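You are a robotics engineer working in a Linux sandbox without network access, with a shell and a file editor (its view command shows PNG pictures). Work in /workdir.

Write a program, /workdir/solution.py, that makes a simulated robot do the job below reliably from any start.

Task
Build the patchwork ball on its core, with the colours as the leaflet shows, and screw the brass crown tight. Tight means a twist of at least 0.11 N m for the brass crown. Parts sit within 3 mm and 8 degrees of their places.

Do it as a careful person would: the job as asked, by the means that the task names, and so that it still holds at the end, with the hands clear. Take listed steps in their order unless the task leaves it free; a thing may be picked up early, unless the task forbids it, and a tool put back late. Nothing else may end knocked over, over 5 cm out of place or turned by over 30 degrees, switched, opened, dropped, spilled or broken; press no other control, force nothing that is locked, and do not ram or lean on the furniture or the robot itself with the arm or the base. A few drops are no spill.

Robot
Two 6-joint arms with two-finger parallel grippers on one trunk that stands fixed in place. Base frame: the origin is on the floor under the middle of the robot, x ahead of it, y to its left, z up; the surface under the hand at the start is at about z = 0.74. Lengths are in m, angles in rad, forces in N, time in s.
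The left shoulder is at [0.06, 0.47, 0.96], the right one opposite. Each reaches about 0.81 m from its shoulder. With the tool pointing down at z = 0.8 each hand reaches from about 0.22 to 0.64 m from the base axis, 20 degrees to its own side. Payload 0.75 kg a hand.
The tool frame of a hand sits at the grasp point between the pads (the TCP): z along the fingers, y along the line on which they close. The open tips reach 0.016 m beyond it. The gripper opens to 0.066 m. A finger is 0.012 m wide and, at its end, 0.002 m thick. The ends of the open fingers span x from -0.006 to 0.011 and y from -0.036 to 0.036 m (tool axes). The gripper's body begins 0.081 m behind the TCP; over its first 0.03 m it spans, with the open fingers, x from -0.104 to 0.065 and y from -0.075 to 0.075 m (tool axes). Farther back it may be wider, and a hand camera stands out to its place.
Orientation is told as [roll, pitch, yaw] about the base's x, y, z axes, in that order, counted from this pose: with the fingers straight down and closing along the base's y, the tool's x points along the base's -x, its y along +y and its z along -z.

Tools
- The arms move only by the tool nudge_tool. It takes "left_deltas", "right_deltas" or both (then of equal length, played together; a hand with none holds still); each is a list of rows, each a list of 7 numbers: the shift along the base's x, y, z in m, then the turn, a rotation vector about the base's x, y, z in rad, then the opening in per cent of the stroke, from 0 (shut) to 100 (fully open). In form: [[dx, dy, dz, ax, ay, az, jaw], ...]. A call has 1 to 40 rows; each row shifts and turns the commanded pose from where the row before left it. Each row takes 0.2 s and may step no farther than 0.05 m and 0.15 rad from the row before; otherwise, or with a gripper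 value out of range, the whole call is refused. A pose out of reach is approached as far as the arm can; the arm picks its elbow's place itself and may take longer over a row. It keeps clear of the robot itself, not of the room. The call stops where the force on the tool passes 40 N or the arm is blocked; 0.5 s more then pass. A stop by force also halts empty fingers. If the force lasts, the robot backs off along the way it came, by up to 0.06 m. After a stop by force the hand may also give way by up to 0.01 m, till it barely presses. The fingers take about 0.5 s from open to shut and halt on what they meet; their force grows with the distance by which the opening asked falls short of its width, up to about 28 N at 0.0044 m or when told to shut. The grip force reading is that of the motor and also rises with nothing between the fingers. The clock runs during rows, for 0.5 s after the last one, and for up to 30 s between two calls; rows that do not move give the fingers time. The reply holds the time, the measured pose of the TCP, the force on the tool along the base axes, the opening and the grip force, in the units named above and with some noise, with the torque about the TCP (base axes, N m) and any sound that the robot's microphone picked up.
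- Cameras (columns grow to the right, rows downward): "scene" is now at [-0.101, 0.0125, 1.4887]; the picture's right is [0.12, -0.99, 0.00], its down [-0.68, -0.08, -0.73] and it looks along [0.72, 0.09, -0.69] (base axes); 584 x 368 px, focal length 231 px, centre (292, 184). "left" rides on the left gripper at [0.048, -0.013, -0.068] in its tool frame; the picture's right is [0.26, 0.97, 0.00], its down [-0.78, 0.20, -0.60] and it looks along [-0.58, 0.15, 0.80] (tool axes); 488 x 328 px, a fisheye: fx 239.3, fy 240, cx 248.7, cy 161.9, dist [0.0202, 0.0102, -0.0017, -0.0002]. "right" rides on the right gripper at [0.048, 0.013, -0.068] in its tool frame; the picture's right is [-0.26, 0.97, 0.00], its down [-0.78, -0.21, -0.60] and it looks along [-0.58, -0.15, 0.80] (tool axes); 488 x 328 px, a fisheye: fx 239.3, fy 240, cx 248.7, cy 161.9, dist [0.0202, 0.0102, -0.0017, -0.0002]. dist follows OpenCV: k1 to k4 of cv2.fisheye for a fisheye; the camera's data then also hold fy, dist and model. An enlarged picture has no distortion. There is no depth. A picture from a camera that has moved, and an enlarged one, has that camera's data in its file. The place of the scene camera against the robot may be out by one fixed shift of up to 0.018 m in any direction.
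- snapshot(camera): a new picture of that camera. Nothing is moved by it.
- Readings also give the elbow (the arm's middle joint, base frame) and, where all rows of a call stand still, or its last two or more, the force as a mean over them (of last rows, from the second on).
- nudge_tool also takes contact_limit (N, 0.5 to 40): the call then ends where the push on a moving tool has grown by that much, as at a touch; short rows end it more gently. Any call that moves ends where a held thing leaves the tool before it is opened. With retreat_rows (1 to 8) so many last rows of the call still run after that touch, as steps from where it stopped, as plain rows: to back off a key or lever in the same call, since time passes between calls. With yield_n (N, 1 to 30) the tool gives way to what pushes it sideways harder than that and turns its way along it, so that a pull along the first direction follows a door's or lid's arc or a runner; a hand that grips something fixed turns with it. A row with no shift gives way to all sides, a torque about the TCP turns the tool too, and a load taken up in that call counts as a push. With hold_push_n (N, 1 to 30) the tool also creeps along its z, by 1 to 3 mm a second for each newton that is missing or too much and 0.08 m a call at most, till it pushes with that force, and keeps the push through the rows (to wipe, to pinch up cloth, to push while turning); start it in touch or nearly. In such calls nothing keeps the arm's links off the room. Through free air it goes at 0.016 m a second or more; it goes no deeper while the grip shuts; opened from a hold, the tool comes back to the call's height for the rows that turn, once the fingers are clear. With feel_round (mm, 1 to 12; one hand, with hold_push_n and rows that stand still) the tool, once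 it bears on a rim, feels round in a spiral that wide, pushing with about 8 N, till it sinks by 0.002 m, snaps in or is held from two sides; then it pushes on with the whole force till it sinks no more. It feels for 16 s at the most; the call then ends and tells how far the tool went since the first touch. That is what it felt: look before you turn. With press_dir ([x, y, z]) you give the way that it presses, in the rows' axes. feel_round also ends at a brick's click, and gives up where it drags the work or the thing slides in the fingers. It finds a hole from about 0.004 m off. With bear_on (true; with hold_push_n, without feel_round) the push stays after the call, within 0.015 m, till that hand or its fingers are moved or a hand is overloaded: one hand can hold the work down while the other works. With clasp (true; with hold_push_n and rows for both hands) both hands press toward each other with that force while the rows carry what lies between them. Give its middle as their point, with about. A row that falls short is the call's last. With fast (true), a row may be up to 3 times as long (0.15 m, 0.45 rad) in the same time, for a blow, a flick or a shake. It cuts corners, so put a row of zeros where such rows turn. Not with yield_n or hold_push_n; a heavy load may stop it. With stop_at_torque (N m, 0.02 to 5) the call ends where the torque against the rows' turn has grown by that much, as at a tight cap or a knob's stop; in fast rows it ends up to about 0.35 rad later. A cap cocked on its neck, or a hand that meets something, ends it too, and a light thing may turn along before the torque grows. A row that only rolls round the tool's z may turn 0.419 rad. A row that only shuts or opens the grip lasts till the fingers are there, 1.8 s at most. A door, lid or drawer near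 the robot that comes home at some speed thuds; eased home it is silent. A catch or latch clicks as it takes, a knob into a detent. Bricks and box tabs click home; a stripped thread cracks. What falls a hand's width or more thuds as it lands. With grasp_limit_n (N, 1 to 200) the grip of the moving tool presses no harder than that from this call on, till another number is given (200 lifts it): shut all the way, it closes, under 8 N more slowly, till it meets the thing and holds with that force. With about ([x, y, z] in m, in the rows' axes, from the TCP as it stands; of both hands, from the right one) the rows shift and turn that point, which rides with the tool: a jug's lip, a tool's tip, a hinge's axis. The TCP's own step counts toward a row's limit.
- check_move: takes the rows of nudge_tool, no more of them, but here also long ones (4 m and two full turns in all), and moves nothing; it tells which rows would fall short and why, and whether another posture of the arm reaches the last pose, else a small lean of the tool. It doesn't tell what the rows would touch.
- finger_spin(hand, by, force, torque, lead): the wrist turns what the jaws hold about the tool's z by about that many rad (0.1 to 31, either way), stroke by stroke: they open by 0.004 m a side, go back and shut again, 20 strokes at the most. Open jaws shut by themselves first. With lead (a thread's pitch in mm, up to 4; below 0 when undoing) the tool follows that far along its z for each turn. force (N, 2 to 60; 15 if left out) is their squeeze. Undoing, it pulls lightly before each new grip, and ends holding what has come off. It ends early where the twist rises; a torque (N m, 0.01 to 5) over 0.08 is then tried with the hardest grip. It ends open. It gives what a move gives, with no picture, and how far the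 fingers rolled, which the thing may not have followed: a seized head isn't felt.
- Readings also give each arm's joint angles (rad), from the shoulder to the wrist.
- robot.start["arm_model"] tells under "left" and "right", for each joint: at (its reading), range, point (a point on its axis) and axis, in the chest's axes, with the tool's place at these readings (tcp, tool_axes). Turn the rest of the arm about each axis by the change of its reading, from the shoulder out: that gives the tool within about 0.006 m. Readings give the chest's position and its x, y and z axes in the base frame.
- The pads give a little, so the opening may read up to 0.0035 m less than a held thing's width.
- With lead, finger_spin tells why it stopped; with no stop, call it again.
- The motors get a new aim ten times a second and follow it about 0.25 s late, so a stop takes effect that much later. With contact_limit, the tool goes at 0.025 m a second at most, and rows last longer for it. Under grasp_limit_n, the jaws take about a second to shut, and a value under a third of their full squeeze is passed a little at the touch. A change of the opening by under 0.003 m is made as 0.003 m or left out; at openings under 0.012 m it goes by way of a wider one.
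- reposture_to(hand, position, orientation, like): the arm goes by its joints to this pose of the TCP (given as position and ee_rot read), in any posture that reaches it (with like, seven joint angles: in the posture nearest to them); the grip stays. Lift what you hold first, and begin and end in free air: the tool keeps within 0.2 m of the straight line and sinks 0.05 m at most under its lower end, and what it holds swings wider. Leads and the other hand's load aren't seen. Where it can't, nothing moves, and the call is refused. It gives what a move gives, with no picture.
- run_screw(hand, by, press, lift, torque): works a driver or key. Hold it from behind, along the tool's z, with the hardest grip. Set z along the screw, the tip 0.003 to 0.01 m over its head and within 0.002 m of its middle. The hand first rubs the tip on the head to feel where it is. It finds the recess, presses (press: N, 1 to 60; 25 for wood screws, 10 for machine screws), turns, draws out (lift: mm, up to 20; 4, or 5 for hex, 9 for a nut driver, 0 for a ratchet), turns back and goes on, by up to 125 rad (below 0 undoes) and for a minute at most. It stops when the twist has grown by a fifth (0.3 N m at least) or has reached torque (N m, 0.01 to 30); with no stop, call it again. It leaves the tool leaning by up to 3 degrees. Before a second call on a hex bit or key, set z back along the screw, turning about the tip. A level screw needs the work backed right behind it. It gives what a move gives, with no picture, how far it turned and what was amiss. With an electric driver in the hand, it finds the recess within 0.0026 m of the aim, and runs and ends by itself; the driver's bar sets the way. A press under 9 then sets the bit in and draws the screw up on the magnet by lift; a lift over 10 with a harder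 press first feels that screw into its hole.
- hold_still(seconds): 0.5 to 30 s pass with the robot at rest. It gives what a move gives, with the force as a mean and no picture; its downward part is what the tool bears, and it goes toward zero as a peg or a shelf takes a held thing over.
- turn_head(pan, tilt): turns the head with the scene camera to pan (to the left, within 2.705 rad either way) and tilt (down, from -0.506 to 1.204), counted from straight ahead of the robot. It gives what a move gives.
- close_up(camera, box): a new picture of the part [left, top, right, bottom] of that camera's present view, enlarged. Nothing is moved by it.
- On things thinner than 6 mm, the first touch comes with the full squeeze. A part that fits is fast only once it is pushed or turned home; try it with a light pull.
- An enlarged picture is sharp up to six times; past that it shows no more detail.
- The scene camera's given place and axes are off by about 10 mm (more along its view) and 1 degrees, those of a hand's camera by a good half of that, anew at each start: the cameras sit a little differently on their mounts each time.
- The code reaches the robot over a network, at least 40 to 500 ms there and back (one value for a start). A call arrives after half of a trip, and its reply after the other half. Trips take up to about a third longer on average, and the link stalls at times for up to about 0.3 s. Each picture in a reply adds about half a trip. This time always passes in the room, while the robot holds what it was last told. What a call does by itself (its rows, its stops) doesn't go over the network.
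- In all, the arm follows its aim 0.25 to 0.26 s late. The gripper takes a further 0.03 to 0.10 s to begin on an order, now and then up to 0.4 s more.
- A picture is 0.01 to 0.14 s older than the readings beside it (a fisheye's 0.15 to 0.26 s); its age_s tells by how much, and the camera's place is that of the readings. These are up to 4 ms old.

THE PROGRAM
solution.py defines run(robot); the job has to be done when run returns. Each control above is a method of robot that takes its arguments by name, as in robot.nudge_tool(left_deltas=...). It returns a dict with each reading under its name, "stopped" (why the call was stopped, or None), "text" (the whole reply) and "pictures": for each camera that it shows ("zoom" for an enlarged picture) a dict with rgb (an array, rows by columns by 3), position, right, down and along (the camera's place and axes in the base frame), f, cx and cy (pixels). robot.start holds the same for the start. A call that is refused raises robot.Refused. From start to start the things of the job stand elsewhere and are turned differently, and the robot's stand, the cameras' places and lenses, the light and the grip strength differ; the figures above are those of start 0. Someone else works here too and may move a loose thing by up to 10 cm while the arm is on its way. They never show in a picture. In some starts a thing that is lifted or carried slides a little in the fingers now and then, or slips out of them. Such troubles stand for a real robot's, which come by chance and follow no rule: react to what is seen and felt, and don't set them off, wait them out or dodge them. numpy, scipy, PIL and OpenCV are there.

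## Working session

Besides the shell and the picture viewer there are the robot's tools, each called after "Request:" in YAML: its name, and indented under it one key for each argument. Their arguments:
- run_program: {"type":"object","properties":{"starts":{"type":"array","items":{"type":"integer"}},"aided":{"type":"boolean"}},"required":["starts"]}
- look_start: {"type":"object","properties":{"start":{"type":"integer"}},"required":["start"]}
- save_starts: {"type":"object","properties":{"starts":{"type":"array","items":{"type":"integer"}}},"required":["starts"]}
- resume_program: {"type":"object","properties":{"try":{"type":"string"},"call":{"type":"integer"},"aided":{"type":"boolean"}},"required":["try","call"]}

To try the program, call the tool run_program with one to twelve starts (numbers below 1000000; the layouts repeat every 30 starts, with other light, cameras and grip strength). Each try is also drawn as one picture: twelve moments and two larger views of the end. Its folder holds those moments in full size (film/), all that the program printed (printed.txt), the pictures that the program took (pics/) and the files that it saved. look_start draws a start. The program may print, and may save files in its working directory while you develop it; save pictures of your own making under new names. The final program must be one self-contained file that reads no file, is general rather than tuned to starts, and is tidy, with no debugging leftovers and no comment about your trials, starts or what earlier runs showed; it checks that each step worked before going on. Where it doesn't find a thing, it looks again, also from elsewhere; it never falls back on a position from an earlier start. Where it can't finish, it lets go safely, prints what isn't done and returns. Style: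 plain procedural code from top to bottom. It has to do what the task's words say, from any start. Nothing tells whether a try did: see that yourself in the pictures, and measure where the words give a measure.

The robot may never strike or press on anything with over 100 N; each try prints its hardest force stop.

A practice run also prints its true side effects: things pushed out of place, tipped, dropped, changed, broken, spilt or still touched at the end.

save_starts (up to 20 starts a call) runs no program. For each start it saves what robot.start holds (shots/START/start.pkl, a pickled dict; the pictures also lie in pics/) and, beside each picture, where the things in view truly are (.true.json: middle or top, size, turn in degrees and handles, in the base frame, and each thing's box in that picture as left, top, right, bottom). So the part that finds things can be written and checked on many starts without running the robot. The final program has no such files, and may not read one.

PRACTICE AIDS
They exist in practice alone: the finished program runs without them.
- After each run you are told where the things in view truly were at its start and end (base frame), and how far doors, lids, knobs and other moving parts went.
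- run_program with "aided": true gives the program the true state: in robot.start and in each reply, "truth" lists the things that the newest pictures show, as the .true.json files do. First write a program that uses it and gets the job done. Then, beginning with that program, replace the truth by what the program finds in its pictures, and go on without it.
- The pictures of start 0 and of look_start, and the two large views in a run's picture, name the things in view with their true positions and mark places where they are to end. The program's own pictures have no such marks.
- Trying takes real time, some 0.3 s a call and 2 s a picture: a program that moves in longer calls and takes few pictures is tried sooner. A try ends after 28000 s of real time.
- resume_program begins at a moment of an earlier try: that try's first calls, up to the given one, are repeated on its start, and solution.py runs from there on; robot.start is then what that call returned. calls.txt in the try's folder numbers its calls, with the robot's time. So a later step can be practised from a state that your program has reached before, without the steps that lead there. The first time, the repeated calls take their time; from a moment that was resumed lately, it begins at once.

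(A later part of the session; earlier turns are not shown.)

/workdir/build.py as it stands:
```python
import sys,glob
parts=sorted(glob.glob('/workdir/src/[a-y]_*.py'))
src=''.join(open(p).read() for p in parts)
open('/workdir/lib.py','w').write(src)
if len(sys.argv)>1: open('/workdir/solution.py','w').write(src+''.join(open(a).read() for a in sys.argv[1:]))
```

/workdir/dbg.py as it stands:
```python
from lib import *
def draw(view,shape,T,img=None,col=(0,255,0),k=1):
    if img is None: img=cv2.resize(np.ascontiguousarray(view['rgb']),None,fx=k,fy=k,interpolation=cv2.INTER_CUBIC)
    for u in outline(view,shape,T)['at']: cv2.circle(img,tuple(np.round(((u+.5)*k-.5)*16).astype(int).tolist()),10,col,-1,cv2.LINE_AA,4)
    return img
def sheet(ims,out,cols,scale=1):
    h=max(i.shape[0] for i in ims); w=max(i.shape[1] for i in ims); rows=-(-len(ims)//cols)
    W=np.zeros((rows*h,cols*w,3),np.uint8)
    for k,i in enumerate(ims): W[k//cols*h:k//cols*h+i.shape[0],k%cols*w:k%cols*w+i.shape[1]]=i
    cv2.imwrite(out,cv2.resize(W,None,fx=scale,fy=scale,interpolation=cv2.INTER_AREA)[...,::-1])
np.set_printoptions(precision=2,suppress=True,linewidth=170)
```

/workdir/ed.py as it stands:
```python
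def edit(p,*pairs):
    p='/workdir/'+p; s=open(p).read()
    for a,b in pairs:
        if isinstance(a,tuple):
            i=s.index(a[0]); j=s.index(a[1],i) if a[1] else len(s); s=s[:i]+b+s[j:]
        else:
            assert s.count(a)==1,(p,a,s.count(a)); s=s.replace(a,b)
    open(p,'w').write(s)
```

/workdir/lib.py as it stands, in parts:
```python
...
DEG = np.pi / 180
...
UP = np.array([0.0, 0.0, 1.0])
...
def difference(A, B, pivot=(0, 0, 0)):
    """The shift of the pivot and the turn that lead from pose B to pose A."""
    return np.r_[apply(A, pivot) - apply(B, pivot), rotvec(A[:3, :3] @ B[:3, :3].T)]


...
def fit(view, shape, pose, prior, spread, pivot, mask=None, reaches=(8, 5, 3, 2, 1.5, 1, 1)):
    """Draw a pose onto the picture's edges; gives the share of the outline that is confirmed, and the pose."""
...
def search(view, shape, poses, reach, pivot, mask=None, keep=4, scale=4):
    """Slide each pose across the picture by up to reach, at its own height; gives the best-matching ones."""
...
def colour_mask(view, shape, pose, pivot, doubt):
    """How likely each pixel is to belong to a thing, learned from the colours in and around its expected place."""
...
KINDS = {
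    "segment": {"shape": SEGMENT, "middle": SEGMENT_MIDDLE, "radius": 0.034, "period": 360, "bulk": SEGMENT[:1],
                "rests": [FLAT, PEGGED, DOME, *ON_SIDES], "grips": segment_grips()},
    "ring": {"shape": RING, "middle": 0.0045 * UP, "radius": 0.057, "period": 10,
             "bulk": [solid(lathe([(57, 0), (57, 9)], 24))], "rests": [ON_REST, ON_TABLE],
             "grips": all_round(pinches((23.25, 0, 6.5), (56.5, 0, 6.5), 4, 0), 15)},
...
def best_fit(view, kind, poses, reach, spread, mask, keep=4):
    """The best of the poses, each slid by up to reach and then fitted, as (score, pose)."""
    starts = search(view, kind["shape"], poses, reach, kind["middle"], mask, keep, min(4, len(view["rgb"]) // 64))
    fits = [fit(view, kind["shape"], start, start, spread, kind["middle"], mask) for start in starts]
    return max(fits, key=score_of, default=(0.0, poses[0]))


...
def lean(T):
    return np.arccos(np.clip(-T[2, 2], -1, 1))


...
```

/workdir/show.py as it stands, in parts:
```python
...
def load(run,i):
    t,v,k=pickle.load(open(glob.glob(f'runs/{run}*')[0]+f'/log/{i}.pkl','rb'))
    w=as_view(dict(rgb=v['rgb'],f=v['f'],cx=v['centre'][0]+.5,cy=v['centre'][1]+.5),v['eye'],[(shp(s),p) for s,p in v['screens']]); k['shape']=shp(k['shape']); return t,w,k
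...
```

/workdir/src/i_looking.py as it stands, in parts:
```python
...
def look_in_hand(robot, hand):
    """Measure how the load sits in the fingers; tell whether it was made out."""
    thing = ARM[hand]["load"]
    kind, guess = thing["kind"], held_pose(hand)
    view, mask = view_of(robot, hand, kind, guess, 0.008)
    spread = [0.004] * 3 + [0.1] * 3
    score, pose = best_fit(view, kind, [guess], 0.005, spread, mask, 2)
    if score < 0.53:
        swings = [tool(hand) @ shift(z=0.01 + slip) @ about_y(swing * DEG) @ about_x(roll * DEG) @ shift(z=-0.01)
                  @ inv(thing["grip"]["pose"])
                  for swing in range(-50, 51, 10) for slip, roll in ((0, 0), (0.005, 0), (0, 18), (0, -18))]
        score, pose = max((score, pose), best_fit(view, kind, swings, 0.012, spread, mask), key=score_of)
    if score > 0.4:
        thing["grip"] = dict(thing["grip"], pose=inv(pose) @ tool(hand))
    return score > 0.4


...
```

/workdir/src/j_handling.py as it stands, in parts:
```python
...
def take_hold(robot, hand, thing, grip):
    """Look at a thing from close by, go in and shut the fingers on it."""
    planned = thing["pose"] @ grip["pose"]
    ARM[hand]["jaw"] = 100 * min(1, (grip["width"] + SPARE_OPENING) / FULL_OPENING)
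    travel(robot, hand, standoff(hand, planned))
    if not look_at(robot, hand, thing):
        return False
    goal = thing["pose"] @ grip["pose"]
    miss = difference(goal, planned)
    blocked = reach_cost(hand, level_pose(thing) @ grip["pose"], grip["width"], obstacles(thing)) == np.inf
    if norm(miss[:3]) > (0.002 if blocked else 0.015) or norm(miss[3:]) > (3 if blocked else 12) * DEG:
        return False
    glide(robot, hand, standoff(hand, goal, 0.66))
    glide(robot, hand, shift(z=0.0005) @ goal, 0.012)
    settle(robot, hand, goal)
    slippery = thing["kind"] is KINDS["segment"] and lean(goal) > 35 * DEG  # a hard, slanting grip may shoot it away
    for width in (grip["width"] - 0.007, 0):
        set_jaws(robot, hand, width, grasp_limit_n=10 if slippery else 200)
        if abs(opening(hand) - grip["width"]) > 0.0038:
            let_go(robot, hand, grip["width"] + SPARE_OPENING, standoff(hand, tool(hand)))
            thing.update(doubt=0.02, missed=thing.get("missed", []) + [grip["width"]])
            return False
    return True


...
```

```bash
cd /workdir && export OMP_NUM_THREADS=1 && python3 - <<'E'
from ed import edit
edit('src/j_handling.py',
 ("""    slippery = thing["kind"] is KINDS["segment"] and lean(goal) > 35 * DEG  # a hard, slanting grip may shoot it away
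""","""    # a hard grip that comes slanting at a segment's taper may shoot it away
    slippery = thing["kind"] is KINDS["segment"] and thing["pose"][2, 2] > 0.9 and lean(goal) > 35 * DEG
"""))
E
python3 build.py; awk '/===== fit_part/{n++} n>=8 && n<=11' runs/047_start1/log.txt | cut -c1-170 | head -90; cat show.py
```

```text
 337  763  ===== fit_part blue
 337  763  TAKE blue right at [ 560.4 -370.4  756. ] lean 0 cost 0.5 q [ 0.2  0.8  1.3 -0.   1.   1.7]
 339  771   #77 look_at n3 0.59 [-4.1  4.2  2.2] [-0.5 -0.7  0.6] err [-1.9 -0.   1.1] lean 1
 341  775   settle [-0.9 -1.7 -0.5] 0 [-0.9 -1.7 -0.5] 0.3
 343  778  grip True w 44.5/44.7
 345  780  #78 look_in_hand n1 0.58 [ 0.1  0.7 -2.6] [0.8 0.5 0.6] err [-1.4  0.6  2.7] lean 1
 345  780  THREAD
 347  784   #79 check_core n1 0.63 [0.3 1.  2. ] [ 0.1 -0.   0.4] err [-1.  -3.9  2. ] lean 1
 349  786   #80 look_in_hand n1 0.58 [-0.5  0.2  4.1] [ 0.3  0.3 -0.2] err [-0.6 -2.8  3.6] lean 1
 354  802   stirred 1.1,0.5|14(4) -0.9,0.2|8(3) 0.2,0.9|7(2) -0.7,-0.1|3(2) -0.1,-0.4|1(2)
 355  802   #81 look_in_hand n1 0.57 [ 0.1  0.1 -0. ] [-0.1  0.2  0.1] err [-1.1 -2.8  3. ] lean 1
 356  806   stirred -0.2,-0.2|6(2) -0.5,-0.5|0(2)
 356  806  threaded (0, 28)
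 359  810  #82 INSPECT [-1.3 -0.8  2.  -0.6  0.4 -0.4] | TRUE blue  r 32 az -2 z 109 yaw 0 tilt 0
 359  810  CHECKPOINT 9
 359  810  ===== fit_part blue
 359  810  TAKE blue right at [550.9 -83.4 755.5] lean 30 cost 0.8 q [ 0.8  1.1  0.8 -0.5  1.1 -1.8]
 361  818   #83 look_at n3 0.57 [ 0.4 -0.4  1.9] [ 1.7  1.  -4.5] err [ 0.5 -0.9  0.3] lean 30
 364  823   settle [ 1.9 -1.4  0.1] 1 [ 0.6 -0.1  0.9] 0.2
 366  826  grip True w 42.2/41.2
 368  828  #84 look_in_hand n1 0.52 [ 0.7 -0.8 -2.5] [-0.2  1.8 -1.3] err [-0.2 -0.1  1.4] lean 29
 368  828  #85 look_in_hand n44 0.53 [ 0.4 -0.2 -3.9] [-18.2   1.8  -1.4] err [-0.3 -0.1  1.1] lean 29
 368  828  THREAD
 370  832   #86 check_core n1 0.61 [-0.2 -1.5 -1.7] [-0.1 -0.1  0.3] err [-1.2 -5.2 -1.7] lean 28
 372  835   #87 look_in_hand n1 0.51 [ 0.2  1.7 -1.6] [ 1.  -0.2 -3.6] err [-1.1 -6.2  2.1] lean 29
 372  835   #88 look_in_hand n44 0.51 [ 0.2  1.5 -3.1] [-17.    0.4  -3.6] err [-1.1 -6.2  2.1] lean 29
 378  855   stirred 0.0,1.3|13(2) 0.7,3.1|11(3) 0.9,0.2|8(6) 0.9,-0.2|5(4) -0.4,-0.3|2(3) -0.4,0.2|-1(3)
 379  855   #89 look_in_hand n1 0.50 [-0.1 -0.  -0.1] [ 0.   0.  -0.7] err [-0.7 -6.3  2. ] lean 29
 379  855   #90 look_in_hand n44 0.50 [-0.1 -0.6 -2.2] [-18.    0.1  -0.7] err [-0.7 -6.3  2. ] lean 29
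 381  862   stirred -0.5,0.2|10(3) 0.3,0.1|2(5) -0.6,-0.2|-1(3)
 381  862  threaded (180, 21)
 384  866  #91 INSPECT [ 0.6 -0.2  6.6 -0.2 -1.1 -2.5] | TRUE blue  r 33 az -1 z 109 yaw -1 tilt 0
 384  866  CHECKPOINT 10
 384  866  ===== fit_part cream
 384  866  TAKE cream right at [ 439.1 -266.8  758.3] lean 1 cost 0.5 q [ 0.5  0.6  1.7  0.   0.8 -0.6]
 386  874   #92 look_at n3 0.62 [-2.6 -2.6  3.4] [ 0.3 -0.9 -2.5] err [-2.5 -1.5  4.7] lean 1
 388  878   settle [-0.1  1.2 -0.3] 0 [-0.1  1.2 -0.3] 0.4
 390  881  grip True w 43.7/44.7
 392  883  #93 look_in_hand n1 0.51 [ 0.3 -0.8  0.2] [-0.8  0.   0.8] err [-2.6 -1.5  3.3] lean 1
 392  883  #94 look_in_hand n44 0.51 [ 0.3 -1.7 -2.1] [-18.8  -0.1   0.8] err [-2.6 -1.5  3.3] lean 1
 392  883  THREAD
 394  889   #95 check_core n1 0.56 [-0.4  2.4  1.3] [-0.1 -0.  -0.3] err [-0.5 -2.8  1.3] lean 1
 396  891   #96 look_in_hand n1 0.40 [ 1.1 -0.7  3.4] [-3.  -3.  -0.3] err [-1.3 -4.9  6.3] lean 1
 396  891   #97 look_in_hand n44 0.42 [ 0.4 -2.   2.7] [-22.7  -1.5  -1. ] err [-0.9 -4.1  5. ] lean 1
 398  893   ^^ yaws +1 +1 +1 -1 -1 +1 -1 +4 core [0.284, -0.002] 126.0 0 fit_part bring_to_seat thread_on stir_down stir
 404  917   stirred 3.2,0.7|14(3) -0.7,0.1|12(0) 0.4,-1.3|10(0) 0.8,-0.4|8(3) -0.4,-1.1|7(-0) 0.1,-0.0|4(-0) 0.1,-0.1|3(4) -0.1,-0.4|-2(2)
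 405  917   #98 look_in_hand n1 0.50 [-0.7 -0.2  1.3] [-2.9  2.6 -0.3] err [-1.2 -3.9  4.1] lean 6
 405  917   #99 look_in_hand n44 0.38 [-3.   0.1  1.7] [-19.9   0.8   2.3] err [-1.1 -1.8  2.2] lean 6
 406  919   stirred -0.4,-0.8|-8(-1)
 406  919  threaded (60, 18)
 407  919  ^^ yaws +1 +1 +0 -1 -2 +0 -1 +1 -1 core [0.284, -0.002] 127.0 0 <module> run run build_layer fit_part let_go set_jaws
 409  922  #100 INSPECT [-0.6 -0.8  3.9 -0.2  0.4 -0.3] | TRUE cream r 33 az -0 z 109 yaw -1 tilt 0
 409  922  CHECKPOINT 11
 409  922  ===== fit_part cream
 409  922  TAKE cream right at [ 700.2 -322.5  759.1] lean 24 cost 0.6 q [ 0.3  1.1  0.8 -0.2  0.8 -2.7]
 411  929   #101 look_at n3 0.65 [ 1.1 -0.1  1.5] [ 0.   0.1 -1.8] err [-1.6  1.5  3.6] lean 24
 413  932   settle [ 0.4 -1.7 -0.2] 0 [ 0.4 -1.7 -0.2] 0.3
 415  935  grip True w 42.9/43.3
 417  937  #102 look_in_hand n1 0.61 [ 3.  -1.6  0.4] [2.1 0.7 0.8] err [-0.8  2.   3.7] lean 24
 417  937  THREAD
 417  937  threaded None
 417  937  SET DOWN
 421  946   settle [-0.  -0.7 -2.5] 2 [-1.2 -0.1 -2.2] 0.3
 424  950   #103 look_at n3 0.62 [-0.2 -0.7  0.1] [-0.4  0.3 -0.3] err [-2.8  0.4  3.4] lean 25
 424  950  TAKE cream right at [ 461.1 -488.6  760.4] lean 0 cost 0.3 q [-0.   0.5  1.9 -0.   0.7 -0. ]
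 426  955   #104 look_at n3 0.64 [ 0.4  1.1 -0.3] [ 0.3  0.3 -0.1] err [-2.5  1.4  3.1] lean 0
 428  959   settle [-0.5  1.9 -0.1] 0 [-0.5  1.9 -0.1] 0.2
 430  961  grip True w 44.8/45.7
 432  963  #105 look_in_hand n1 0.65 [ 0.1 -2.  -0.4] [-0.4  0.2  0.1] err [-2.   1.2  3.1] lean 0
 432  963  THREAD
 434  968   #106 check_core n1 0.56 [-1.  -0.1  2.6] [-0.1 -0.1  0.1] err [-1.5 -4.   2.6] lean 1
 436  971   #107 look_in_hand n1 0.65 [ 0.2  0.1 -0.1] [ 0.  -0.2 -0.2] err [-1.5 -4.9  2.7] lean 1
 441  987   stirred 1.8,-0.7|14(3) 0.1,-1.8|9(2) -0.4,-1.3|6(4) -0.3,0.0|4(2) 0.2,0.1|-0(2)
 442  987   #108 look_in_hand n1 0.65 [-0. -0.  0.] [0.1 0.  0. ] err [-1.1 -4.8  2.5] lean 1
 442  987  threaded (-120, 33)
 445  991  #109 INSPECT [ 0.2 -0.5  2.8  0.3 -0.4 -0.2] | TRUE cream r 33 az -0 z 109 yaw 0 tilt 0
 445  991  CHECKPOINT 12
from dbg import *; import pickle,sys,glob,lib
def shp(s):
    if isinstance(s,str): return getattr(lib,s)
    if isinstance(s,tuple): return CORE+[p for n,T in s[1] for p in moved(getattr(lib,n),T)]
    return s
def load(run,i):
    t,v,k=pickle.load(open(glob.glob(f'runs/{run}*')[0]+f'/log/{i}.pkl','rb'))
    w=as_view(dict(rgb=v['rgb'],f=v['f'],cx=v['centre'][0]+.5,cy=v['centre'][1]+.5),v['eye'],[(shp(s),p) for s,p in v['screens']]); k['shape']=shp(k['shape']); return t,w,k
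if __name__=='__main__':
    ims=[]
    for i in eval(sys.argv[2]):
        t,v,k=load(sys.argv[1],i); im=draw(v,k['shape'],k['T']) if len(sys.argv)<6 else v['rgb'].copy(); cv2.putText(im,f'{i} {t} {k["score"]:.2f}',(4,20),0,.7,(255,255,0),2); ims.append(im)
    sheet(ims,'pics/a.png',int(sys.argv[3]),float(sys.argv[4]))
```

```bash
cd /workdir && export OMP_NUM_THREADS=1 && python3 show.py 047_start1 "[93,96,98,87,105,80]" 3 0.7 && cp pics/a.png pics/b.png && python3 show.py 047_start1 "[93,96,98,87,105,80]" 3 0.7 raw; cat src/c_vision.py
```

```text
# ---------------------------------------------------------------- fitting shapes to pictures

def stated_camera(picture):
    axes = np.c_[picture["right"], picture["down"], picture["along"]]
    return frame(picture["position"], Rotation.from_matrix(axes).as_matrix())


def as_view(picture, eye, screens=()):
    """An undistorted picture with its camera's pose and the (shape, pose) pairs that stand in its way."""
    logs = np.log(picture["rgb"].astype(np.float32) + 12)
    red, green, blue = cv2.split(logs)
    tones = cv2.merge([logs.mean(2), 1.5 * (red - blue), 2.5 * (green - (red + blue) / 2)])
    return {"rgb": picture["rgb"], "tones": tones, "f": picture["f"], "eye": eye, "screens": list(screens),
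            "centre": np.array([picture["cx"], picture["cy"]]) - 0.5}


def pixels(view, points):
    """Where points, given in the camera's frame, show."""
    return points[..., :2] / points[..., 2:] * view["f"] + view["centre"]


def hidden(points, eye, shape, owner=None):
    covered = np.zeros(len(points), bool)
    rays = eye - points
    rays /= norm(rays, axis=1)[:, None]
    for k, part in enumerate(shape):
        if part["planes"] is None:
            continue
        to_middle = part["middle"] - points
        near = ~covered & ((to_middle ** 2).sum(1) - (to_middle * rays).sum(1) ** 2 < part["radius"] ** 2)
        if owner is not None:
            near &= owner != k
        if near.any():
            normals, offsets = part["planes"][:, :3], part["planes"][:, 3]
            slope = rays[near] @ normals.T + 1e-12
            meet = -(points[near] @ normals.T + offsets) / slope
            enter, leave = np.where(slope < 0, meet, -1).max(1), np.where(slope > 0, meet, 9).min(1)
            covered[near] = np.maximum(enter, 0.4 * MM) < leave
    return covered


def outline(view, shape, pose):
    """The visible edge points of a shape: their places, pixels, outward picture normals and weights."""
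    T = inv(view["eye"]) @ pose
    eye = inv(T)[:3, 3]
    edges = np.vstack([part["edges"] for part in shape])
    owner = np.concatenate([np.full(len(part["edges"]), k) for k, part in enumerate(shape)])
    rays = eye - edges[:, :3]
    rays /= norm(rays, axis=1)[:, None]
    first, second = (rays * edges[:, 6:9]).sum(1), (rays * edges[:, 9:12]).sum(1)
    border = (first > 0) != (second > 0)
    seen = apply(T, edges[:, :3])
    at = pixels(view, seen)
    keep = border | ((first > 0.1) & (second > 0.1) & (edges[:, 12] > 0))
    keep &= (seen[:, 2] > 0.01) & (at > 3).all(1) & (at < np.array(view["rgb"].shape[1::-1]) - 4).all(1)
    keep[keep] = ~hidden(edges[keep, :3], eye, shape, owner[keep])
    for screen, place in view["screens"]:
        into = inv(place) @ view["eye"]
        keep[keep] = ~hidden(apply(into, seen[keep]), into[:3, 3], screen)
    edges, seen, at = edges[keep], seen[keep], at[keep]
    along = pixels(view, seen + edges[:, 3:6] @ T[:3, :3].T * 1e-4) - at
    length = norm(along, axis=1) + 1e-12
    across = np.c_[along[:, 1], -along[:, 0]] / length[:, None]
    outward = pixels(view, seen + (edges[:, 6:9] + edges[:, 9:12]) @ T[:3, :3].T * 1e-4) - at
    across *= np.where((across * outward).sum(1) < 0, -1, 1)[:, None]
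    return {"points": edges[:, :3], "seen": seen, "at": at, "across": across, "border": border[keep],
            "weight": np.minimum(1, length * seen[:, 2] / view["f"] / 1e-4)}


def profiles(image, line, steps):
    """The image sampled across each outline point."""
    along = np.c_[-line["across"][:, 1], line["across"][:, 0]]
    grids = [(line["at"] + a * along)[:, None] + steps[None, :, None] * line["across"][:, None] for a in (-2, 0, 2)]
    return sum(cv2.remap(image, grid.astype(np.float32), None, cv2.INTER_LINEAR, borderMode=cv2.BORDER_REPLICATE)
               for grid in grids) / 3


def edge_candidates(view, line, reach, mask):
    """Offsets of the picture's edges across each outline point, and how much each looks like the shape's edge."""
    grain = max(1, reach / 4)
    steps = np.arange(-14, 15) * 0.75 * grain
    if ("blurred", grain) not in view:
        view["blurred", grain] = cv2.GaussianBlur(view["tones"], (0, 0), 0.6 * grain)
    tones = profiles(view["blurred", grain], line, steps)
    strength = norm(tones[:, 2:] - tones[:, :-2], axis=2)
    before, here, after = strength[:, :-2], strength[:, 1:-1], strength[:, 2:]
    fraction = np.clip(0.5 * (after - before) / (2 * here - before - after + 1e-9), -0.5, 0.5)
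    likeness = ((here >= after) & (here > before)) * here ** 2 / (here ** 2 + 0.07 ** 2)
    if mask is not None:
        inside = np.pad(profiles(cv2.GaussianBlur(mask, (0, 0), 1.5 * grain), line, steps), ((0, 0), (1, 1)), "edge")
        leaving = np.clip(2 * (inside[:, :-6] - inside[:, 6:]), 0, 1)
        likeness *= np.where(line["border"][:, None], 0.1 + 0.9 * leaving, 0.5)
    return steps[2:-2] + fraction * 0.75 * grain, likeness


def fit(view, shape, pose, prior, spread, pivot, mask=None, reaches=(8, 5, 3, 2, 1.5, 1, 1)):
    """Draw a pose onto the picture's edges; gives the share of the outline that is confirmed, and the pose."""
    stiffness = 1 / np.array(spread) ** 2
    for reach in reaches:
        line = outline(view, shape, pose)
        if len(line["at"]) < 20:
            return 0.0, pose
        offsets, likeness = edge_candidates(view, line, reach, mask)
        seen, across = line["seen"], line["across"]
        pull = np.c_[across, -(across * seen[:, :2]).sum(1) / seen[:, 2]] * view["f"] / seen[:, 2:]
        pull = pull @ view["eye"][:3, :3].T
        jacobian = np.c_[pull, np.cross(apply(pose, line["points"]) - apply(pose, pivot), pull)]
        strayed, step = difference(pose, prior, pivot), np.zeros(6)
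        for _ in range(4):
            votes = likeness * np.exp(-0.5 * ((offsets - (jacobian @ step)[:, None]) / reach) ** 2)
            total = votes.sum(1)
            confidence = total / (total + 0.25)
            weighted = jacobian.T * line["weight"] * confidence / (2.5 * reach) ** 2
            step = np.linalg.solve(weighted @ jacobian + np.diag(stiffness),
                                   weighted @ ((votes * offsets).sum(1) / (total + 1e-9)) - stiffness * strayed)
        pose = displaced(pose, step, pivot)
    return confidence @ line["weight"] / line["weight"].sum(), pose


def edge_maps(view, scale, mask):
    """For 16 directions, how much each pixel looks like an inner edge and like the shape's border."""
    def slopes(image, blur):
        small = cv2.resize(image, None, fx=1 / scale, fy=1 / scale, interpolation=cv2.INTER_AREA)
        small = cv2.GaussianBlur(small, (0, 0), blur)
        return cv2.Sobel(small, cv2.CV_32F, 1, 0) / 4, cv2.Sobel(small, cv2.CV_32F, 0, 1) / 4

    def widened(image):
        return cv2.dilate(image.astype(np.float32), np.ones((3, 3)))

    right, down = slopes(view["tones"], 0.7)
    mask_slopes = None if mask is None else slopes(mask, 1.2)
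    maps = []
    for angle in np.arange(16) * np.pi / 8:
        c, s = np.cos(angle), np.sin(angle)
        across, along = ((right * c + down * s) ** 2).sum(2), ((down * c - right * s) ** 2).sum(2)
        edge = cv2.GaussianBlur(widened(across / (across + 2 * along + 0.12 ** 2)), (0, 0), 0.8)
        if mask is None:
            maps.append((edge, edge))
        else:
            leaving = widened(np.clip(-3 * (mask_slopes[0] * c + mask_slopes[1] * s), 0, 1))
            maps.append((0.5 * edge, edge * (0.15 + 0.85 * leaving)))
    return np.array(maps)


def on_level(view, pixel, height):
    """The point at the given height that shows at a pixel."""
    place = view["eye"][:3, 3]
    ray = view["eye"][:3, :3] @ np.r_[(pixel - view["centre"]) / view["f"], 1]
    return place + ray * (height - place[2]) / ray[2]


def search(view, shape, poses, reach, pivot, mask=None, keep=4, scale=4):
    """Slide each pose across the picture by up to reach, at its own height; gives the best-matching ones."""
    to_camera = inv(view["eye"])
    half = int(reach * view["f"] / abs(apply(to_camera @ poses[0], pivot)[2]) / scale) + 1
    if view.get("edge maps", (0,))[0] is not mask:
        view["edge maps"] = mask, edge_maps(view, scale, mask)
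    maps = np.pad(view["edge maps"][1], [(0, 0), (0, 0), (half + 1, half + 1), (half + 1, half + 1)], constant_values=0.1)
    found = []
    for pose in poses:
        line = outline(view, shape, pose)
        if len(line["at"]) < 20:
            continue
        some = slice(None, None, max(1, len(line["at"]) // 150))
        cells = np.round((line["at"][some] + 0.5) / scale + 0.5).astype(int)
        directions = np.round(np.arctan2(line["across"][some, 1], line["across"][some, 0]) * 8 / np.pi).astype(int) % 16
        weights = line["weight"][some].astype(np.float32)
        match = sum(weight * maps[direction, int(border), v:v + 2 * half + 1, u:u + 2 * half + 1]
                    for (u, v), direction, border, weight in zip(cells, directions, line["border"][some], weights))
        match /= weights.sum()
        centre = apply(pose, pivot)
        pixel = pixels(view, apply(to_camera, centre))
        for v, u in zip(*np.nonzero((match == cv2.dilate(match, np.ones((5, 5)))) & (match > 0.85 * match.max()))):
            slide = on_level(view, pixel + scale * np.array([u - half, v - half]), centre[2]) - centre
            found.append((match[v, u], frame(slide) @ pose))
    return [pose for _, pose in sorted(found, key=score_of, reverse=True)[:keep]]


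def score_of(candidate):
    return candidate[0]


def silhouette(view, shape, pose):
    filled = np.zeros(view["rgb"].shape[:2], np.uint8)
    for part in shape:
        if part["planes"] is not None:
            corners = apply(inv(view["eye"]) @ pose, part["corners"])
            corners[:, 2] = np.maximum(corners[:, 2], 0.005)
            cv2.fillConvexPoly(filled, cv2.convexHull(pixels(view, corners).round().astype(np.int32)), 1)
    return filled


def colour_mask(view, shape, pose, pivot, doubt):
    """How likely each pixel is to belong to a thing, learned from the colours in and around its expected place."""
    free = sum(silhouette(view, *screen) for screen in view["screens"][:1]) == 0
    filled = silhouette(view, shape, pose)
    scale = view["f"] / apply(inv(view["eye"]) @ pose, pivot)[2]
    depth, distance = (cv2.distanceTransform(image, cv2.DIST_L2, 3) / scale for image in (filled, 1 - filled))
    bins = np.clip((cv2.GaussianBlur(view["tones"], (0, 0), 1) - [2, -3, -2.5]) / [0.2, 0.14, 0.1], 0, [19, 47, 39])
    bins = tuple(bins.astype(int).transpose(2, 0, 1))
    densities = []
    for sample in (free & (depth > min(doubt, 0.5 * depth.max())), (distance > doubt) & (distance < doubt + 0.025)):
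        counts = np.zeros((20, 48, 40))
        np.add.at(counts, tuple(index[sample] for index in bins), 1 / (sample.sum() + 1))
        densities.append(gaussian_filter(counts, 0.7))
    inside, outside = densities
    return ((inside + 1e-6) / (inside + outside + 2e-6)).astype(np.float32)[bins]
```

View /workdir/pics/b.png

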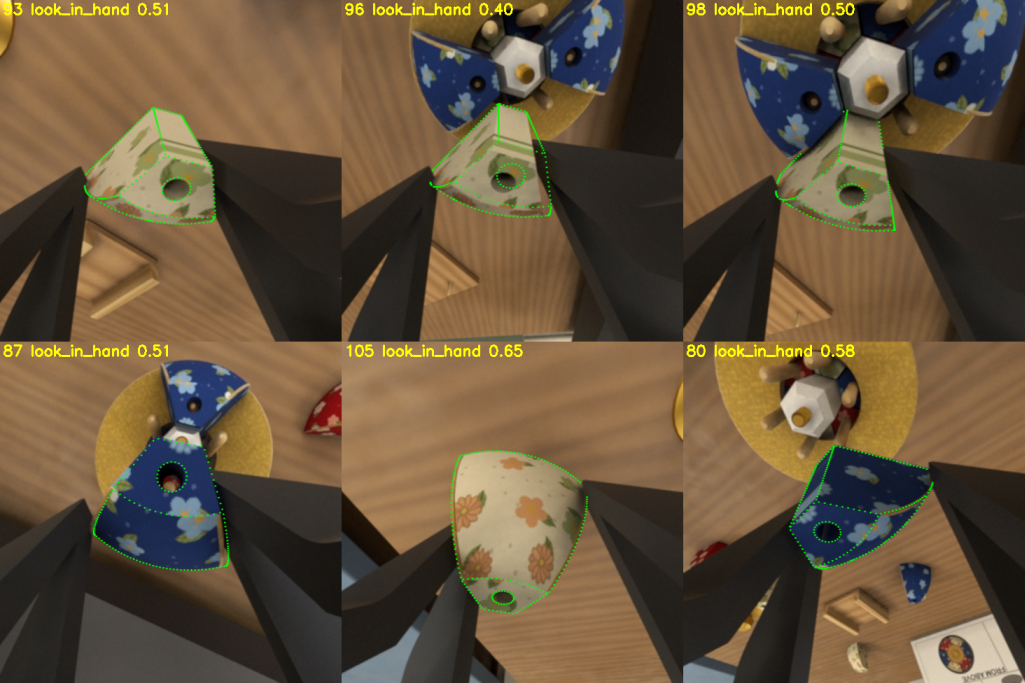

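```bash
cd /workdir && export OMP_NUM_THREADS=1 && cat > ih1.py <<'E'
from show import *
import re
np.set_printoptions(precision=1,suppress=True,linewidth=170)
rows=[]
for run in sys.argv[1:]:
    L=open(glob.glob(f'runs/{run}*')[0]+'/log.txt').read().splitlines()
    for j,l in enumerate(L):
        m=re.search(r'#(\d+) look_in_hand n1',l)
        if not m: continue
        t,v,k=load(run,int(m.group(1))); kind=next(K for K in KINDS.values() if K['shape'] is k['shape'])
        g=k['guess']; mask=colour_mask(v,kind['shape'],g,kind['middle'],.004)
        s2,T2=fit(v,kind['shape'],g,g,[.001]*3+[.03]*3,kind['middle'],mask,(3,2,1.5,1,1))
        first='grip True' in L[j-1]
        d1,d2=difference(k['T'],g,kind['middle']),difference(T2,g,kind['middle']); dd=difference(T2,k['T'],kind['middle'])
        rows.append((first,k['score'],s2,norm(d1[:3])*1e3,norm(d2[:3])*1e3))
        if norm(dd[:3])>.002 or norm(dd[3:])>3*DEG: print(run[4:],m.group(1),'first' if first else 'later',kind['period'],'%.2f %.2f'%(k['score'],s2),d1[:3]*1e3,d1[3:]/DEG,'|',d2[:3]*1e3,d2[3:]/DEG)
r=np.array(rows); print(len(r),'first',r[r[:,0]==1].mean(0).round(2).tolist(),'later',r[r[:,0]==0].mean(0).round(2).tolist())
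E
python3 ih1.py 047_start1 047_start38 047_start40 047_start57 039_start12 039_start2
```

```text
start1 87 later 360 0.51 0.49 [ 0.5 -1.7  1.4] [-0.7 -0.4  3.7] | [-0.1  0.   0.1] [-0.1  0.2  0.2]
start1 96 later 360 0.40 0.28 [ 0.9 -1.  -3.4] [2.6 3.4 0.4] | [ 0.4 -0.7 -0.3] [-1.4  0.4  0.9]
start1 102 first 360 0.61 0.39 [3.1 1.3 0.8] [ 2.1 -0.9  0.2] | [2.4 0.8 0.2] [-0.  -3.8  0.4]
start1 113 later 360 0.55 0.42 [-0.9  0.  -2.6] [ 0.3 -7.6 -0.4] | [ 0.4 -0.5 -0.6] [-0.  -1.2  1.2]
start38 74 later 360 0.60 0.56 [ 0.1 -1.4  0.3] [-4.6  0.   0.2] | [ 0.3 -0.8  0.1] [-1.9 -1.4 -0.6]
start40 51 first 360 0.63 0.37 [1.8 2.2 0.3] [-0.6 -2.8 -1.6] | [ 0.9  0.7 -0.7] [-0.   0.4  1.2]
start57 16 first 360 0.14 0.77 [-17.4   5.1   0.8] [-1.4 -0.3  0.1] | [-0.8  1.9 -0.8] [ 0.2 -1.1  0.8]
start57 83 first 360 0.69 0.33 [-0.1 -3.  -0.4] [1.5 2.2 0.8] | [ 0.3 -0.2  0.3] [ 0.3 -0.4  0.8]
start12 29 first 360 0.68 0.57 [2.  0.3 1.3] [ 0.2  1.7 -5.6] | [ 1.   0.5 -0.9] [-0.4 -0.5 -4.9]
start12 91 later 360 0.65 0.34 [ 1.5  0.3 -3.9] [-1.7  0.6 -0.1] | [ 0.9 -0.3  0.1] [-0.4 -1.5 -0. ]
start12 95 later 360 0.43 0.32 [-0.3  0.5  6.3] [-0.8 -0.9 -0.8] | [ 0.1 -0.4 -0.4] [-1.5 -0.6  0.2]
start2 40 first 360 0.66 0.44 [2.4 0.9 2.3] [ 4.  -2.2  2.3] | [ 0.9  0.7 -0.4] [ 4.  -0.7  1.4]
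start2 76 first 360 0.63 0.47 [2.4 0.8 1.8] [ 0.5 -0.9  1. ] | [ 1.2  0.8 -0.3] [ 1.1 -1.9  0.4]
start2 88 first 360 0.64 0.20 [3.4 1.1 1.4] [ 0.5 -0.6 -0.2] | [ 0.6 -0.7  0.4] [-0.3 -0.   0. ]
start2 96 later 360 0.66 0.50 [1.9 0.4 0.9] [ 0.4 -1.6 -3.2] | [ 0.2  0.1 -0.1] [ 0.1  0.1 -0.6]
start2 97 later 360 0.49 0.47 [-0.4  0.8  1.7] [-3.2 -3.5 -0. ] | [-0.3  0.9  0.9] [ 0.6 -0.1 -0.7]
start2 128 first 360 0.63 0.33 [-2.3 -1.3  1.1] [ 0.3 -0.2  0.1] | [-0.5 -0.2  0.5] [-0.   1.7  0.6]
start2 154 first 30 0.44 0.47 [ 0.8 -0.9 -2.1] [ 1.3  3.1 -3.1] | [-1.3  0.3  1.3] [-0.3 -0.9 -0.1]
274 first [1.0, 0.65, 0.62, 1.81, 1.33] later [0.0, 0.65, 0.64, 0.49, 0.33]
```

```bash
cd /workdir && export OMP_NUM_THREADS=1 && grep -n "on_level" src/*.py && python3 - <<'E'
from ed import edit
edit('src/c_vision.py',
 (("def on_level","def search"),'''def slide_to(view, pixel, point):
    """The shift that makes a point show at a pixel: a level one, unless the camera sees it from the side."""
    sight = point - view["eye"][:3, 3]
    ray = view["eye"][:3, :3] @ np.r_[(pixel - view["centre"]) / view["f"], 1]
    normal = UP if abs(sight[2]) > 0.35 * norm(sight) else sight
    return ray * (sight @ normal) / (ray @ normal) - sight


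'''),
 ("""by up to reach, at its own height; gives""","""by up to reach; gives"""),
 ("""            slide = on_level(view, pixel + scale * np.array([u - half, v - half]), centre[2]) - centre
""","""            slide = slide_to(view, pixel + scale * np.array([u - half, v - half]), centre)
"""))
edit('src/i_looking.py',
 ("""    score, pose = best_fit(view, kind, [guess], 0.005, spread, mask, 2)
""","""    score, pose = max(fit(view, kind["shape"], guess, guess, spread, kind["middle"], mask, (3, 2, 1.5, 1, 1)),
                      best_fit(view, kind, [guess], 0.005, spread, mask, 2), key=score_of)
"""))
E
cat > exp/x45.py <<'E'
RESUME='/workdir/runs/047_start40/state9.pkl'
STOP=10
E
python3 build.py exp/hooks.py exp/x45.py
```

```text
src/c_vision.py:147:def on_level(view, pixel, height):
src/c_vision.py:176:            slide = on_level(view, pixel + scale * np.array([u - half, v - half]), centre[2]) - centre
```

Request:
resume_program:
  try: "047_start40"
  call: 306
  aided: true

```text
start 40: the program ran to its end; ended at 758 s after 42 calls; force stops 0; side effects: none; picture: runs/049_start40/film.png
truly, at the start (base frame, m): ball core stand middle [0.408, 0.047, 0.81], turned 4.0 degrees; red ball segment middle [0.457, 0.287, 0.773], turned -179.0 degrees; blue ball segment middle [0.549, 0.209, 0.773], turned -179.0 degrees; cream ball segment middle [0.456, 0.367, 0.773], turned -179.0 degrees; red ball segment middle [0.546, 0.369, 0.773], turned -179.0 degrees; blue ball segment middle [0.547, 0.289, 0.773], turned -179.0 degrees; cream ball segment middle [0.459, 0.207, 0.773], turned -179.0 degrees; blue ball segment middle [0.708, -0.146, 0.761], turned 18.0 degrees; cream ball segment middle [0.524, -0.361, 0.761], turned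 -33.0 degrees; red ball segment middle [0.341, -0.255, 0.761], turned 86.0 degrees; blue ball segment middle [0.286, -0.073, 0.761], turned 93.0 degrees; cream ball segment middle [0.664, -0.263, 0.761], turned -174.0 degrees; red ball segment middle [0.352, -0.147, 0.761], turned -71.0 degrees; gold braid ring middle [0.595, -0.151, 0.768], turned -95.0 degrees; brass crown middle [0.599, -0.004, 0.756], turned 56.0 degrees; segment peg board middle [0.516, 0.288, 0.757], turned -89.0 degrees
truly, at the end (base frame, m): ball core stand middle [0.289, 0.003, 0.81], turned 3.0 degrees; red ball segment middle [0.274, -0.027, 0.797], turned -116.0 degrees; blue ball segment middle [0.307, -0.025, 0.797], turned -57.0 degrees; red ball segment middle [0.304, 0.032, 0.797], turned 63.0 degrees; blue ball segment middle [0.271, 0.03, 0.797], turned 123.0 degrees; cream ball segment middle [0.322, 0.004, 0.797], turned 3.0 degrees; blue ball segment middle [0.305, 0.032, 0.849], turned 61.0 degrees; cream ball segment middle [0.524, -0.361, 0.761], turned -33.0 degrees; red ball segment middle [0.297, -0.225, 0.761], turned 97.0 degrees; blue ball segment middle [0.274, -0.026, 0.849], turned -117.0 degrees; cream ball segment middle [0.664, -0.263, 0.761], turned -174.0 degrees; red ball segment middle [0.352, -0.147, 0.761], turned -71.0 degrees; gold braid ring middle [0.29, 0.002, 0.823], turned 176.0 degrees; brass crown middle [0.599, -0.004, 0.756], turned 56.0 degrees; segment peg board middle [0.514, 0.292, 0.757], turned -90.0 degrees
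```

```bash
cd /workdir && cut -c1-170 runs/049_start40/log.txt; cat > exp/x46.py <<'E'
RESUME='/workdir/runs/047_start57/state11.pkl'
STOP=12
E
python3 build.py exp/hooks.py exp/x46.py
```

```text
 306  663  START b(off)z21 c(off)z21 c(off)z21 r(off)z21 r(off)z21 c+0 r+0 b+0 c+2 r+1 b+0 b+1
 306  663  ===== fit_part blue
 306  663  MAKE WAY
 306  663   TAKE blue right at [ 712.7 -140.7  755.7] lean 54 cost 3.0 q [ 0.5  1.2  0.8 -0.8  0.3  0.9]
 308  672    #0 look_at n3 0.61 [-2.6  0.8  0.8] [1.3 0.4 3.3] err [ 2.   6.2 -0.5] lean 54
 313  678    settle [ 1.9 -1.5 -2.8] 3 [-0.2 -0.6 -1.2] 0.2
 315  682   grip True w 41.7/41.5
 317  684   #1 look_in_hand n1 0.64 [ 0.1 -1.2 -1.4] [ 0.2 -1.3  0.4] err [ 1.1  5.6 -0.1] lean 53
 317  684   SET DOWN
 321  696    ~~ moved red ball segment [0.341, -0.255, 0.761] [0.297, -0.225, 0.761] 97.0 0 hand 0.16
 322  698    #2 look_at n3 0.60 [ 0.4  0.6 -1.9] [-1.  -1.2 -0. ] err [4.1 3.5 0.4] lean 55
 322  698  TAKE blue right at [ 421.1 -322.5  757.4] lean 1 cost 0.3 q [ 0.4  0.5  2.  -0.   0.7  2. ]
 324  708   #3 look_at n3 0.57 [-1.6  0.1  1.7] [0.  0.8 0.9] err [2.6 3.5 2. ] lean 1
 327  712   settle [-2.1 -0.6 -1.4] 1 [-1.5 -0.1  0.5] 0.4
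 329  714  grip True w 45.0/45.6
 331  717  #4 look_in_hand n1 0.62 [-1.6  0.7  1. ] [ 0.   3.3 -1.6] err [ 2.5  2.6 -0.2] lean 1
 331  717  THREAD
 333  726   #5 check_core n1 0.61 [-0.4 -0.   0.1] [-0.1  0.1  0.1] err [1.4 2.3 0.1] lean 3
 335  728   #6 look_in_hand n1 0.57 [-0.3 -0.   0.5] [0.2 1.2 0.5] err [1.6 2.2 0.5] lean 3
 339  740   stirred 1.1,0.5|13(3) 1.5,-0.1|4(0) 1.3,-0.0|4(4) 1.2,-0.5|-0(2)
 340  740   #7 look_in_hand n1 0.56 [-0.1 -0.   0.3] [0.  0.4 0.1] err [ 0.8  2.5 -0.2] lean 5
 345  755   stirred 0.8,-1.0|3(-1) 0.7,-0.6|2(-0) 0.8,-0.6|2(1) 0.8,-0.6|2(1) 0.5,-1.0|-1(-0)
 345  755  threaded (0, 27)
 348  758  #8 INSPECT [ 0.9 -2.1  0.1  0.1 -0.7 -2.9] | TRUE blue  r 33 az -2 z 109 yaw -2 tilt 0
 348  758  CHECKPOINT 10
 348  758  FINAL r(off)z21 c(off)z21 c(off)z21 r(off)z21 c+0 r+0 b+0 c+2 r+1 b+0 b-2 b+0 ([310.0, -7.0, -0.0], 56.0, 0, 'core', [0.289, 0.003], 3.0) cpu 4
 348  758  END
```

Request:
resume_program:
  try: "047_start57"
  call: 399
  aided: true

```text
start 57: the program ran to its end; ended at 1038 s after 56 calls; force stops 0; side effects: none; picture: runs/050_start57/film.png
truly, at the start (base frame, m): ball core stand middle [0.647, 0.152, 0.81], turned 172.0 degrees; red ball segment middle [0.395, 0.245, 0.773], turned -179.0 degrees; blue ball segment middle [0.486, 0.166, 0.773], turned -179.0 degrees; cream ball segment middle [0.394, 0.325, 0.773], turned -179.0 degrees; red ball segment middle [0.484, 0.326, 0.773], turned -179.0 degrees; blue ball segment middle [0.485, 0.246, 0.773], turned -179.0 degrees; cream ball segment middle [0.396, 0.165, 0.773], turned -179.0 degrees; blue ball segment middle [0.693, -0.201, 0.761], turned 34.0 degrees; cream ball segment middle [0.653, 0.041, 0.761], turned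 -79.0 degrees; red ball segment middle [0.556, -0.006, 0.761], turned -123.0 degrees; blue ball segment middle [0.425, -0.085, 0.761], turned -61.0 degrees; cream ball segment middle [0.498, 0.076, 0.761], turned 2.0 degrees; red ball segment middle [0.501, -0.272, 0.761], turned 74.0 degrees; gold braid ring middle [0.568, -0.153, 0.768], turned -70.0 degrees; brass crown middle [0.631, 0.361, 0.756], turned -125.0 degrees; segment peg board middle [0.454, 0.246, 0.757], turned -89.0 degrees
truly, at the end (base frame, m): ball core stand middle [0.293, -0.007, 0.81], turned -169.0 degrees; red ball segment middle [0.261, -0.014, 0.797], turned -167.0 degrees; blue ball segment middle [0.283, -0.038, 0.797], turned -108.0 degrees; cream ball segment middle [0.315, -0.032, 0.797], turned -49.0 degrees; red ball segment middle [0.326, 0.0, 0.797], turned 13.0 degrees; blue ball segment middle [0.304, 0.025, 0.797], turned 72.0 degrees; cream ball segment middle [0.272, 0.018, 0.797], turned 131.0 degrees; blue ball segment middle [0.261, -0.013, 0.849], turned -169.0 degrees; cream ball segment middle [0.303, 0.024, 0.849], turned 73.0 degrees; red ball segment middle [0.338, -0.178, 0.761], turned 180.0 degrees; blue ball segment middle [0.326, 0.0, 0.849], turned 15.0 degrees; cream ball segment middle [0.283, -0.038, 0.849], turned -109.0 degrees; red ball segment middle [0.501, -0.272, 0.761], turned 74.0 degrees; gold braid ring middle [0.293, -0.008, 0.823], turned 137.0 degrees; brass crown middle [0.631, 0.361, 0.756], turned -125.0 degrees; segment peg board middle [0.448, 0.252, 0.757], turned -89.0 degrees
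```

```bash
cd /workdir && cut -c1-190 runs/050_start57/log.txt
```

```text
 399  922  START r(off)z21 r(off)z21 c(off)z16 r+2 b+1 c+0 r+1 b+1 c+0 b+0 c+0 b+0
 399  922  ===== fit_part cream
 407  929  found [('cream', [478, -33])]
 407  929  MAKE WAY
 407  929   TAKE cream right at [478.9 -34.  756.2] lean 6 cost 1.7 q [ 0.8  1.1  0.8  0.1  1.2 -0.1]
 409  944    #0 look_at n3 0.69 [ 0.9 -1.3  1.2] [0.4 0.5 1. ] err [-3.5 -1.3  1.4] lean 7
 411  948    settle [-0.3  1.7 -0.3] 0 [-0.3  1.7 -0.3] 0.3
 413  950   grip True w 45.1/45.7
 415  953   #1 look_in_hand n1 0.65 [-1.  -0.8  0.5] [ 0.4 -0.  -2.5] err [-3.4 -1.6  0.6] lean 6
 415  953   SET DOWN
 420  964    #2 look_at n3 0.69 [ 0.  -0.9 -0.5] [ 0.1  0.6 -0.1] err [-2.2 -2.9  0.6] lean 7
 420  964  MAKE WAY
 420  964   TAKE cream right at [ 451.8 -389.9  756.6] lean 30 cost 2.3 q [ 0.4  0.7  1.7 -0.5  1.1 -0.8]
 422  969    #3 look_at n3 0.70 [ 0.3  1.4 -0.4] [-0.1 -0.1 -0.2] err [-1.8 -1.5  0.2] lean 29
 424  973    settle [-0.6 -0.5  0.3] 0 [-0.6 -0.5  0.3] 0.2
 426  975   grip True w 41.1/39.9
 428  978   #4 look_in_hand n1 0.68 [ 1.1 -1.5  1.4] [ 1.9 -0.1 -3.9] err [-1.7 -1.  -0.7] lean 30
 428  978   SET DOWN
 433  990    #5 look_at n3 0.69 [ 0.2 -1.1 -2.8] [ 0.4 -0.2 -0.3] err [-3.5 -2.1 -0.6] lean 60
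 433  990  TAKE cream right at [ 452.4 -390.   756.4] lean 0 cost 0.3 q [ 0.2  0.5  1.9  0.   0.7 -0.3]
 435  996   #6 look_at n3 0.69 [0.9 1.1 0.7] [-0.2  0.4  0. ] err [-2.6 -1.   0. ] lean 1
 437 1000   settle [ 1.1 -0.9 -1.2] 0 [ 1.1 -0.9 -1.2] 0.3
 439 1003  grip True w 44.9/45.6
 441 1005  #7 look_in_hand n1 0.71 [0.4 3.  0.2] [ 0.7 -0.4 -0.2] err [-2.9 -1.2 -0.1] lean 0
 441 1005  THREAD
 443 1011   #8 check_core n1 0.66 [-0.9 -3.2 -0.1] [ 0.1 -0.  -0.7] err [-4.6 -1.6 -0.1] lean 1
 445 1014   #9 look_in_hand n1 0.60 [-0.8  0.4  0.7] [0.4 1.2 1.6] err [-2.5 -1.3  1.1] lean 0
 447 1016   ^^ yaws +2 +1 +0 +1 +1 +0 +0 +0 +5 core [0.294, -0.007] -169.0 0 fit_part bring_to_seat thread_on stir_down stir
 450 1030   stirred 3.7,-1.9|14(4) 1.1,1.0|10(4) -0.5,0.4|7(2) 0.7,0.5|3(0) 0.7,0.7|-0(2)
 451 1030   #10 look_in_hand n1 0.61 [ 0.1 -0.   0.1] [-0.  -0.6 -0. ] err [-2.  -1.4  0.7] lean 1
 452 1034   stirred 0.6,0.6|4(2) 0.6,0.7|1(3)
 452 1034  threaded (60, 29)
 455 1038  #11 INSPECT [1.1 0.9 2.3 0.3 0.3 1.7] | TRUE cream r 33 az 1 z 109 yaw 2 tilt 0
 455 1038  CHECKPOINT 12
 455 1038  FINAL r(off)z21 r(off)z21 r+2 b+1 c+0 r+2 b+1 c+0 b+0 c+0 b+4 c+2 ([338.0, 368.0, -0.0], -125.0, 0, 'core', [0.293, -0.007], -169.0) cpu 16
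 455 1038  END
```

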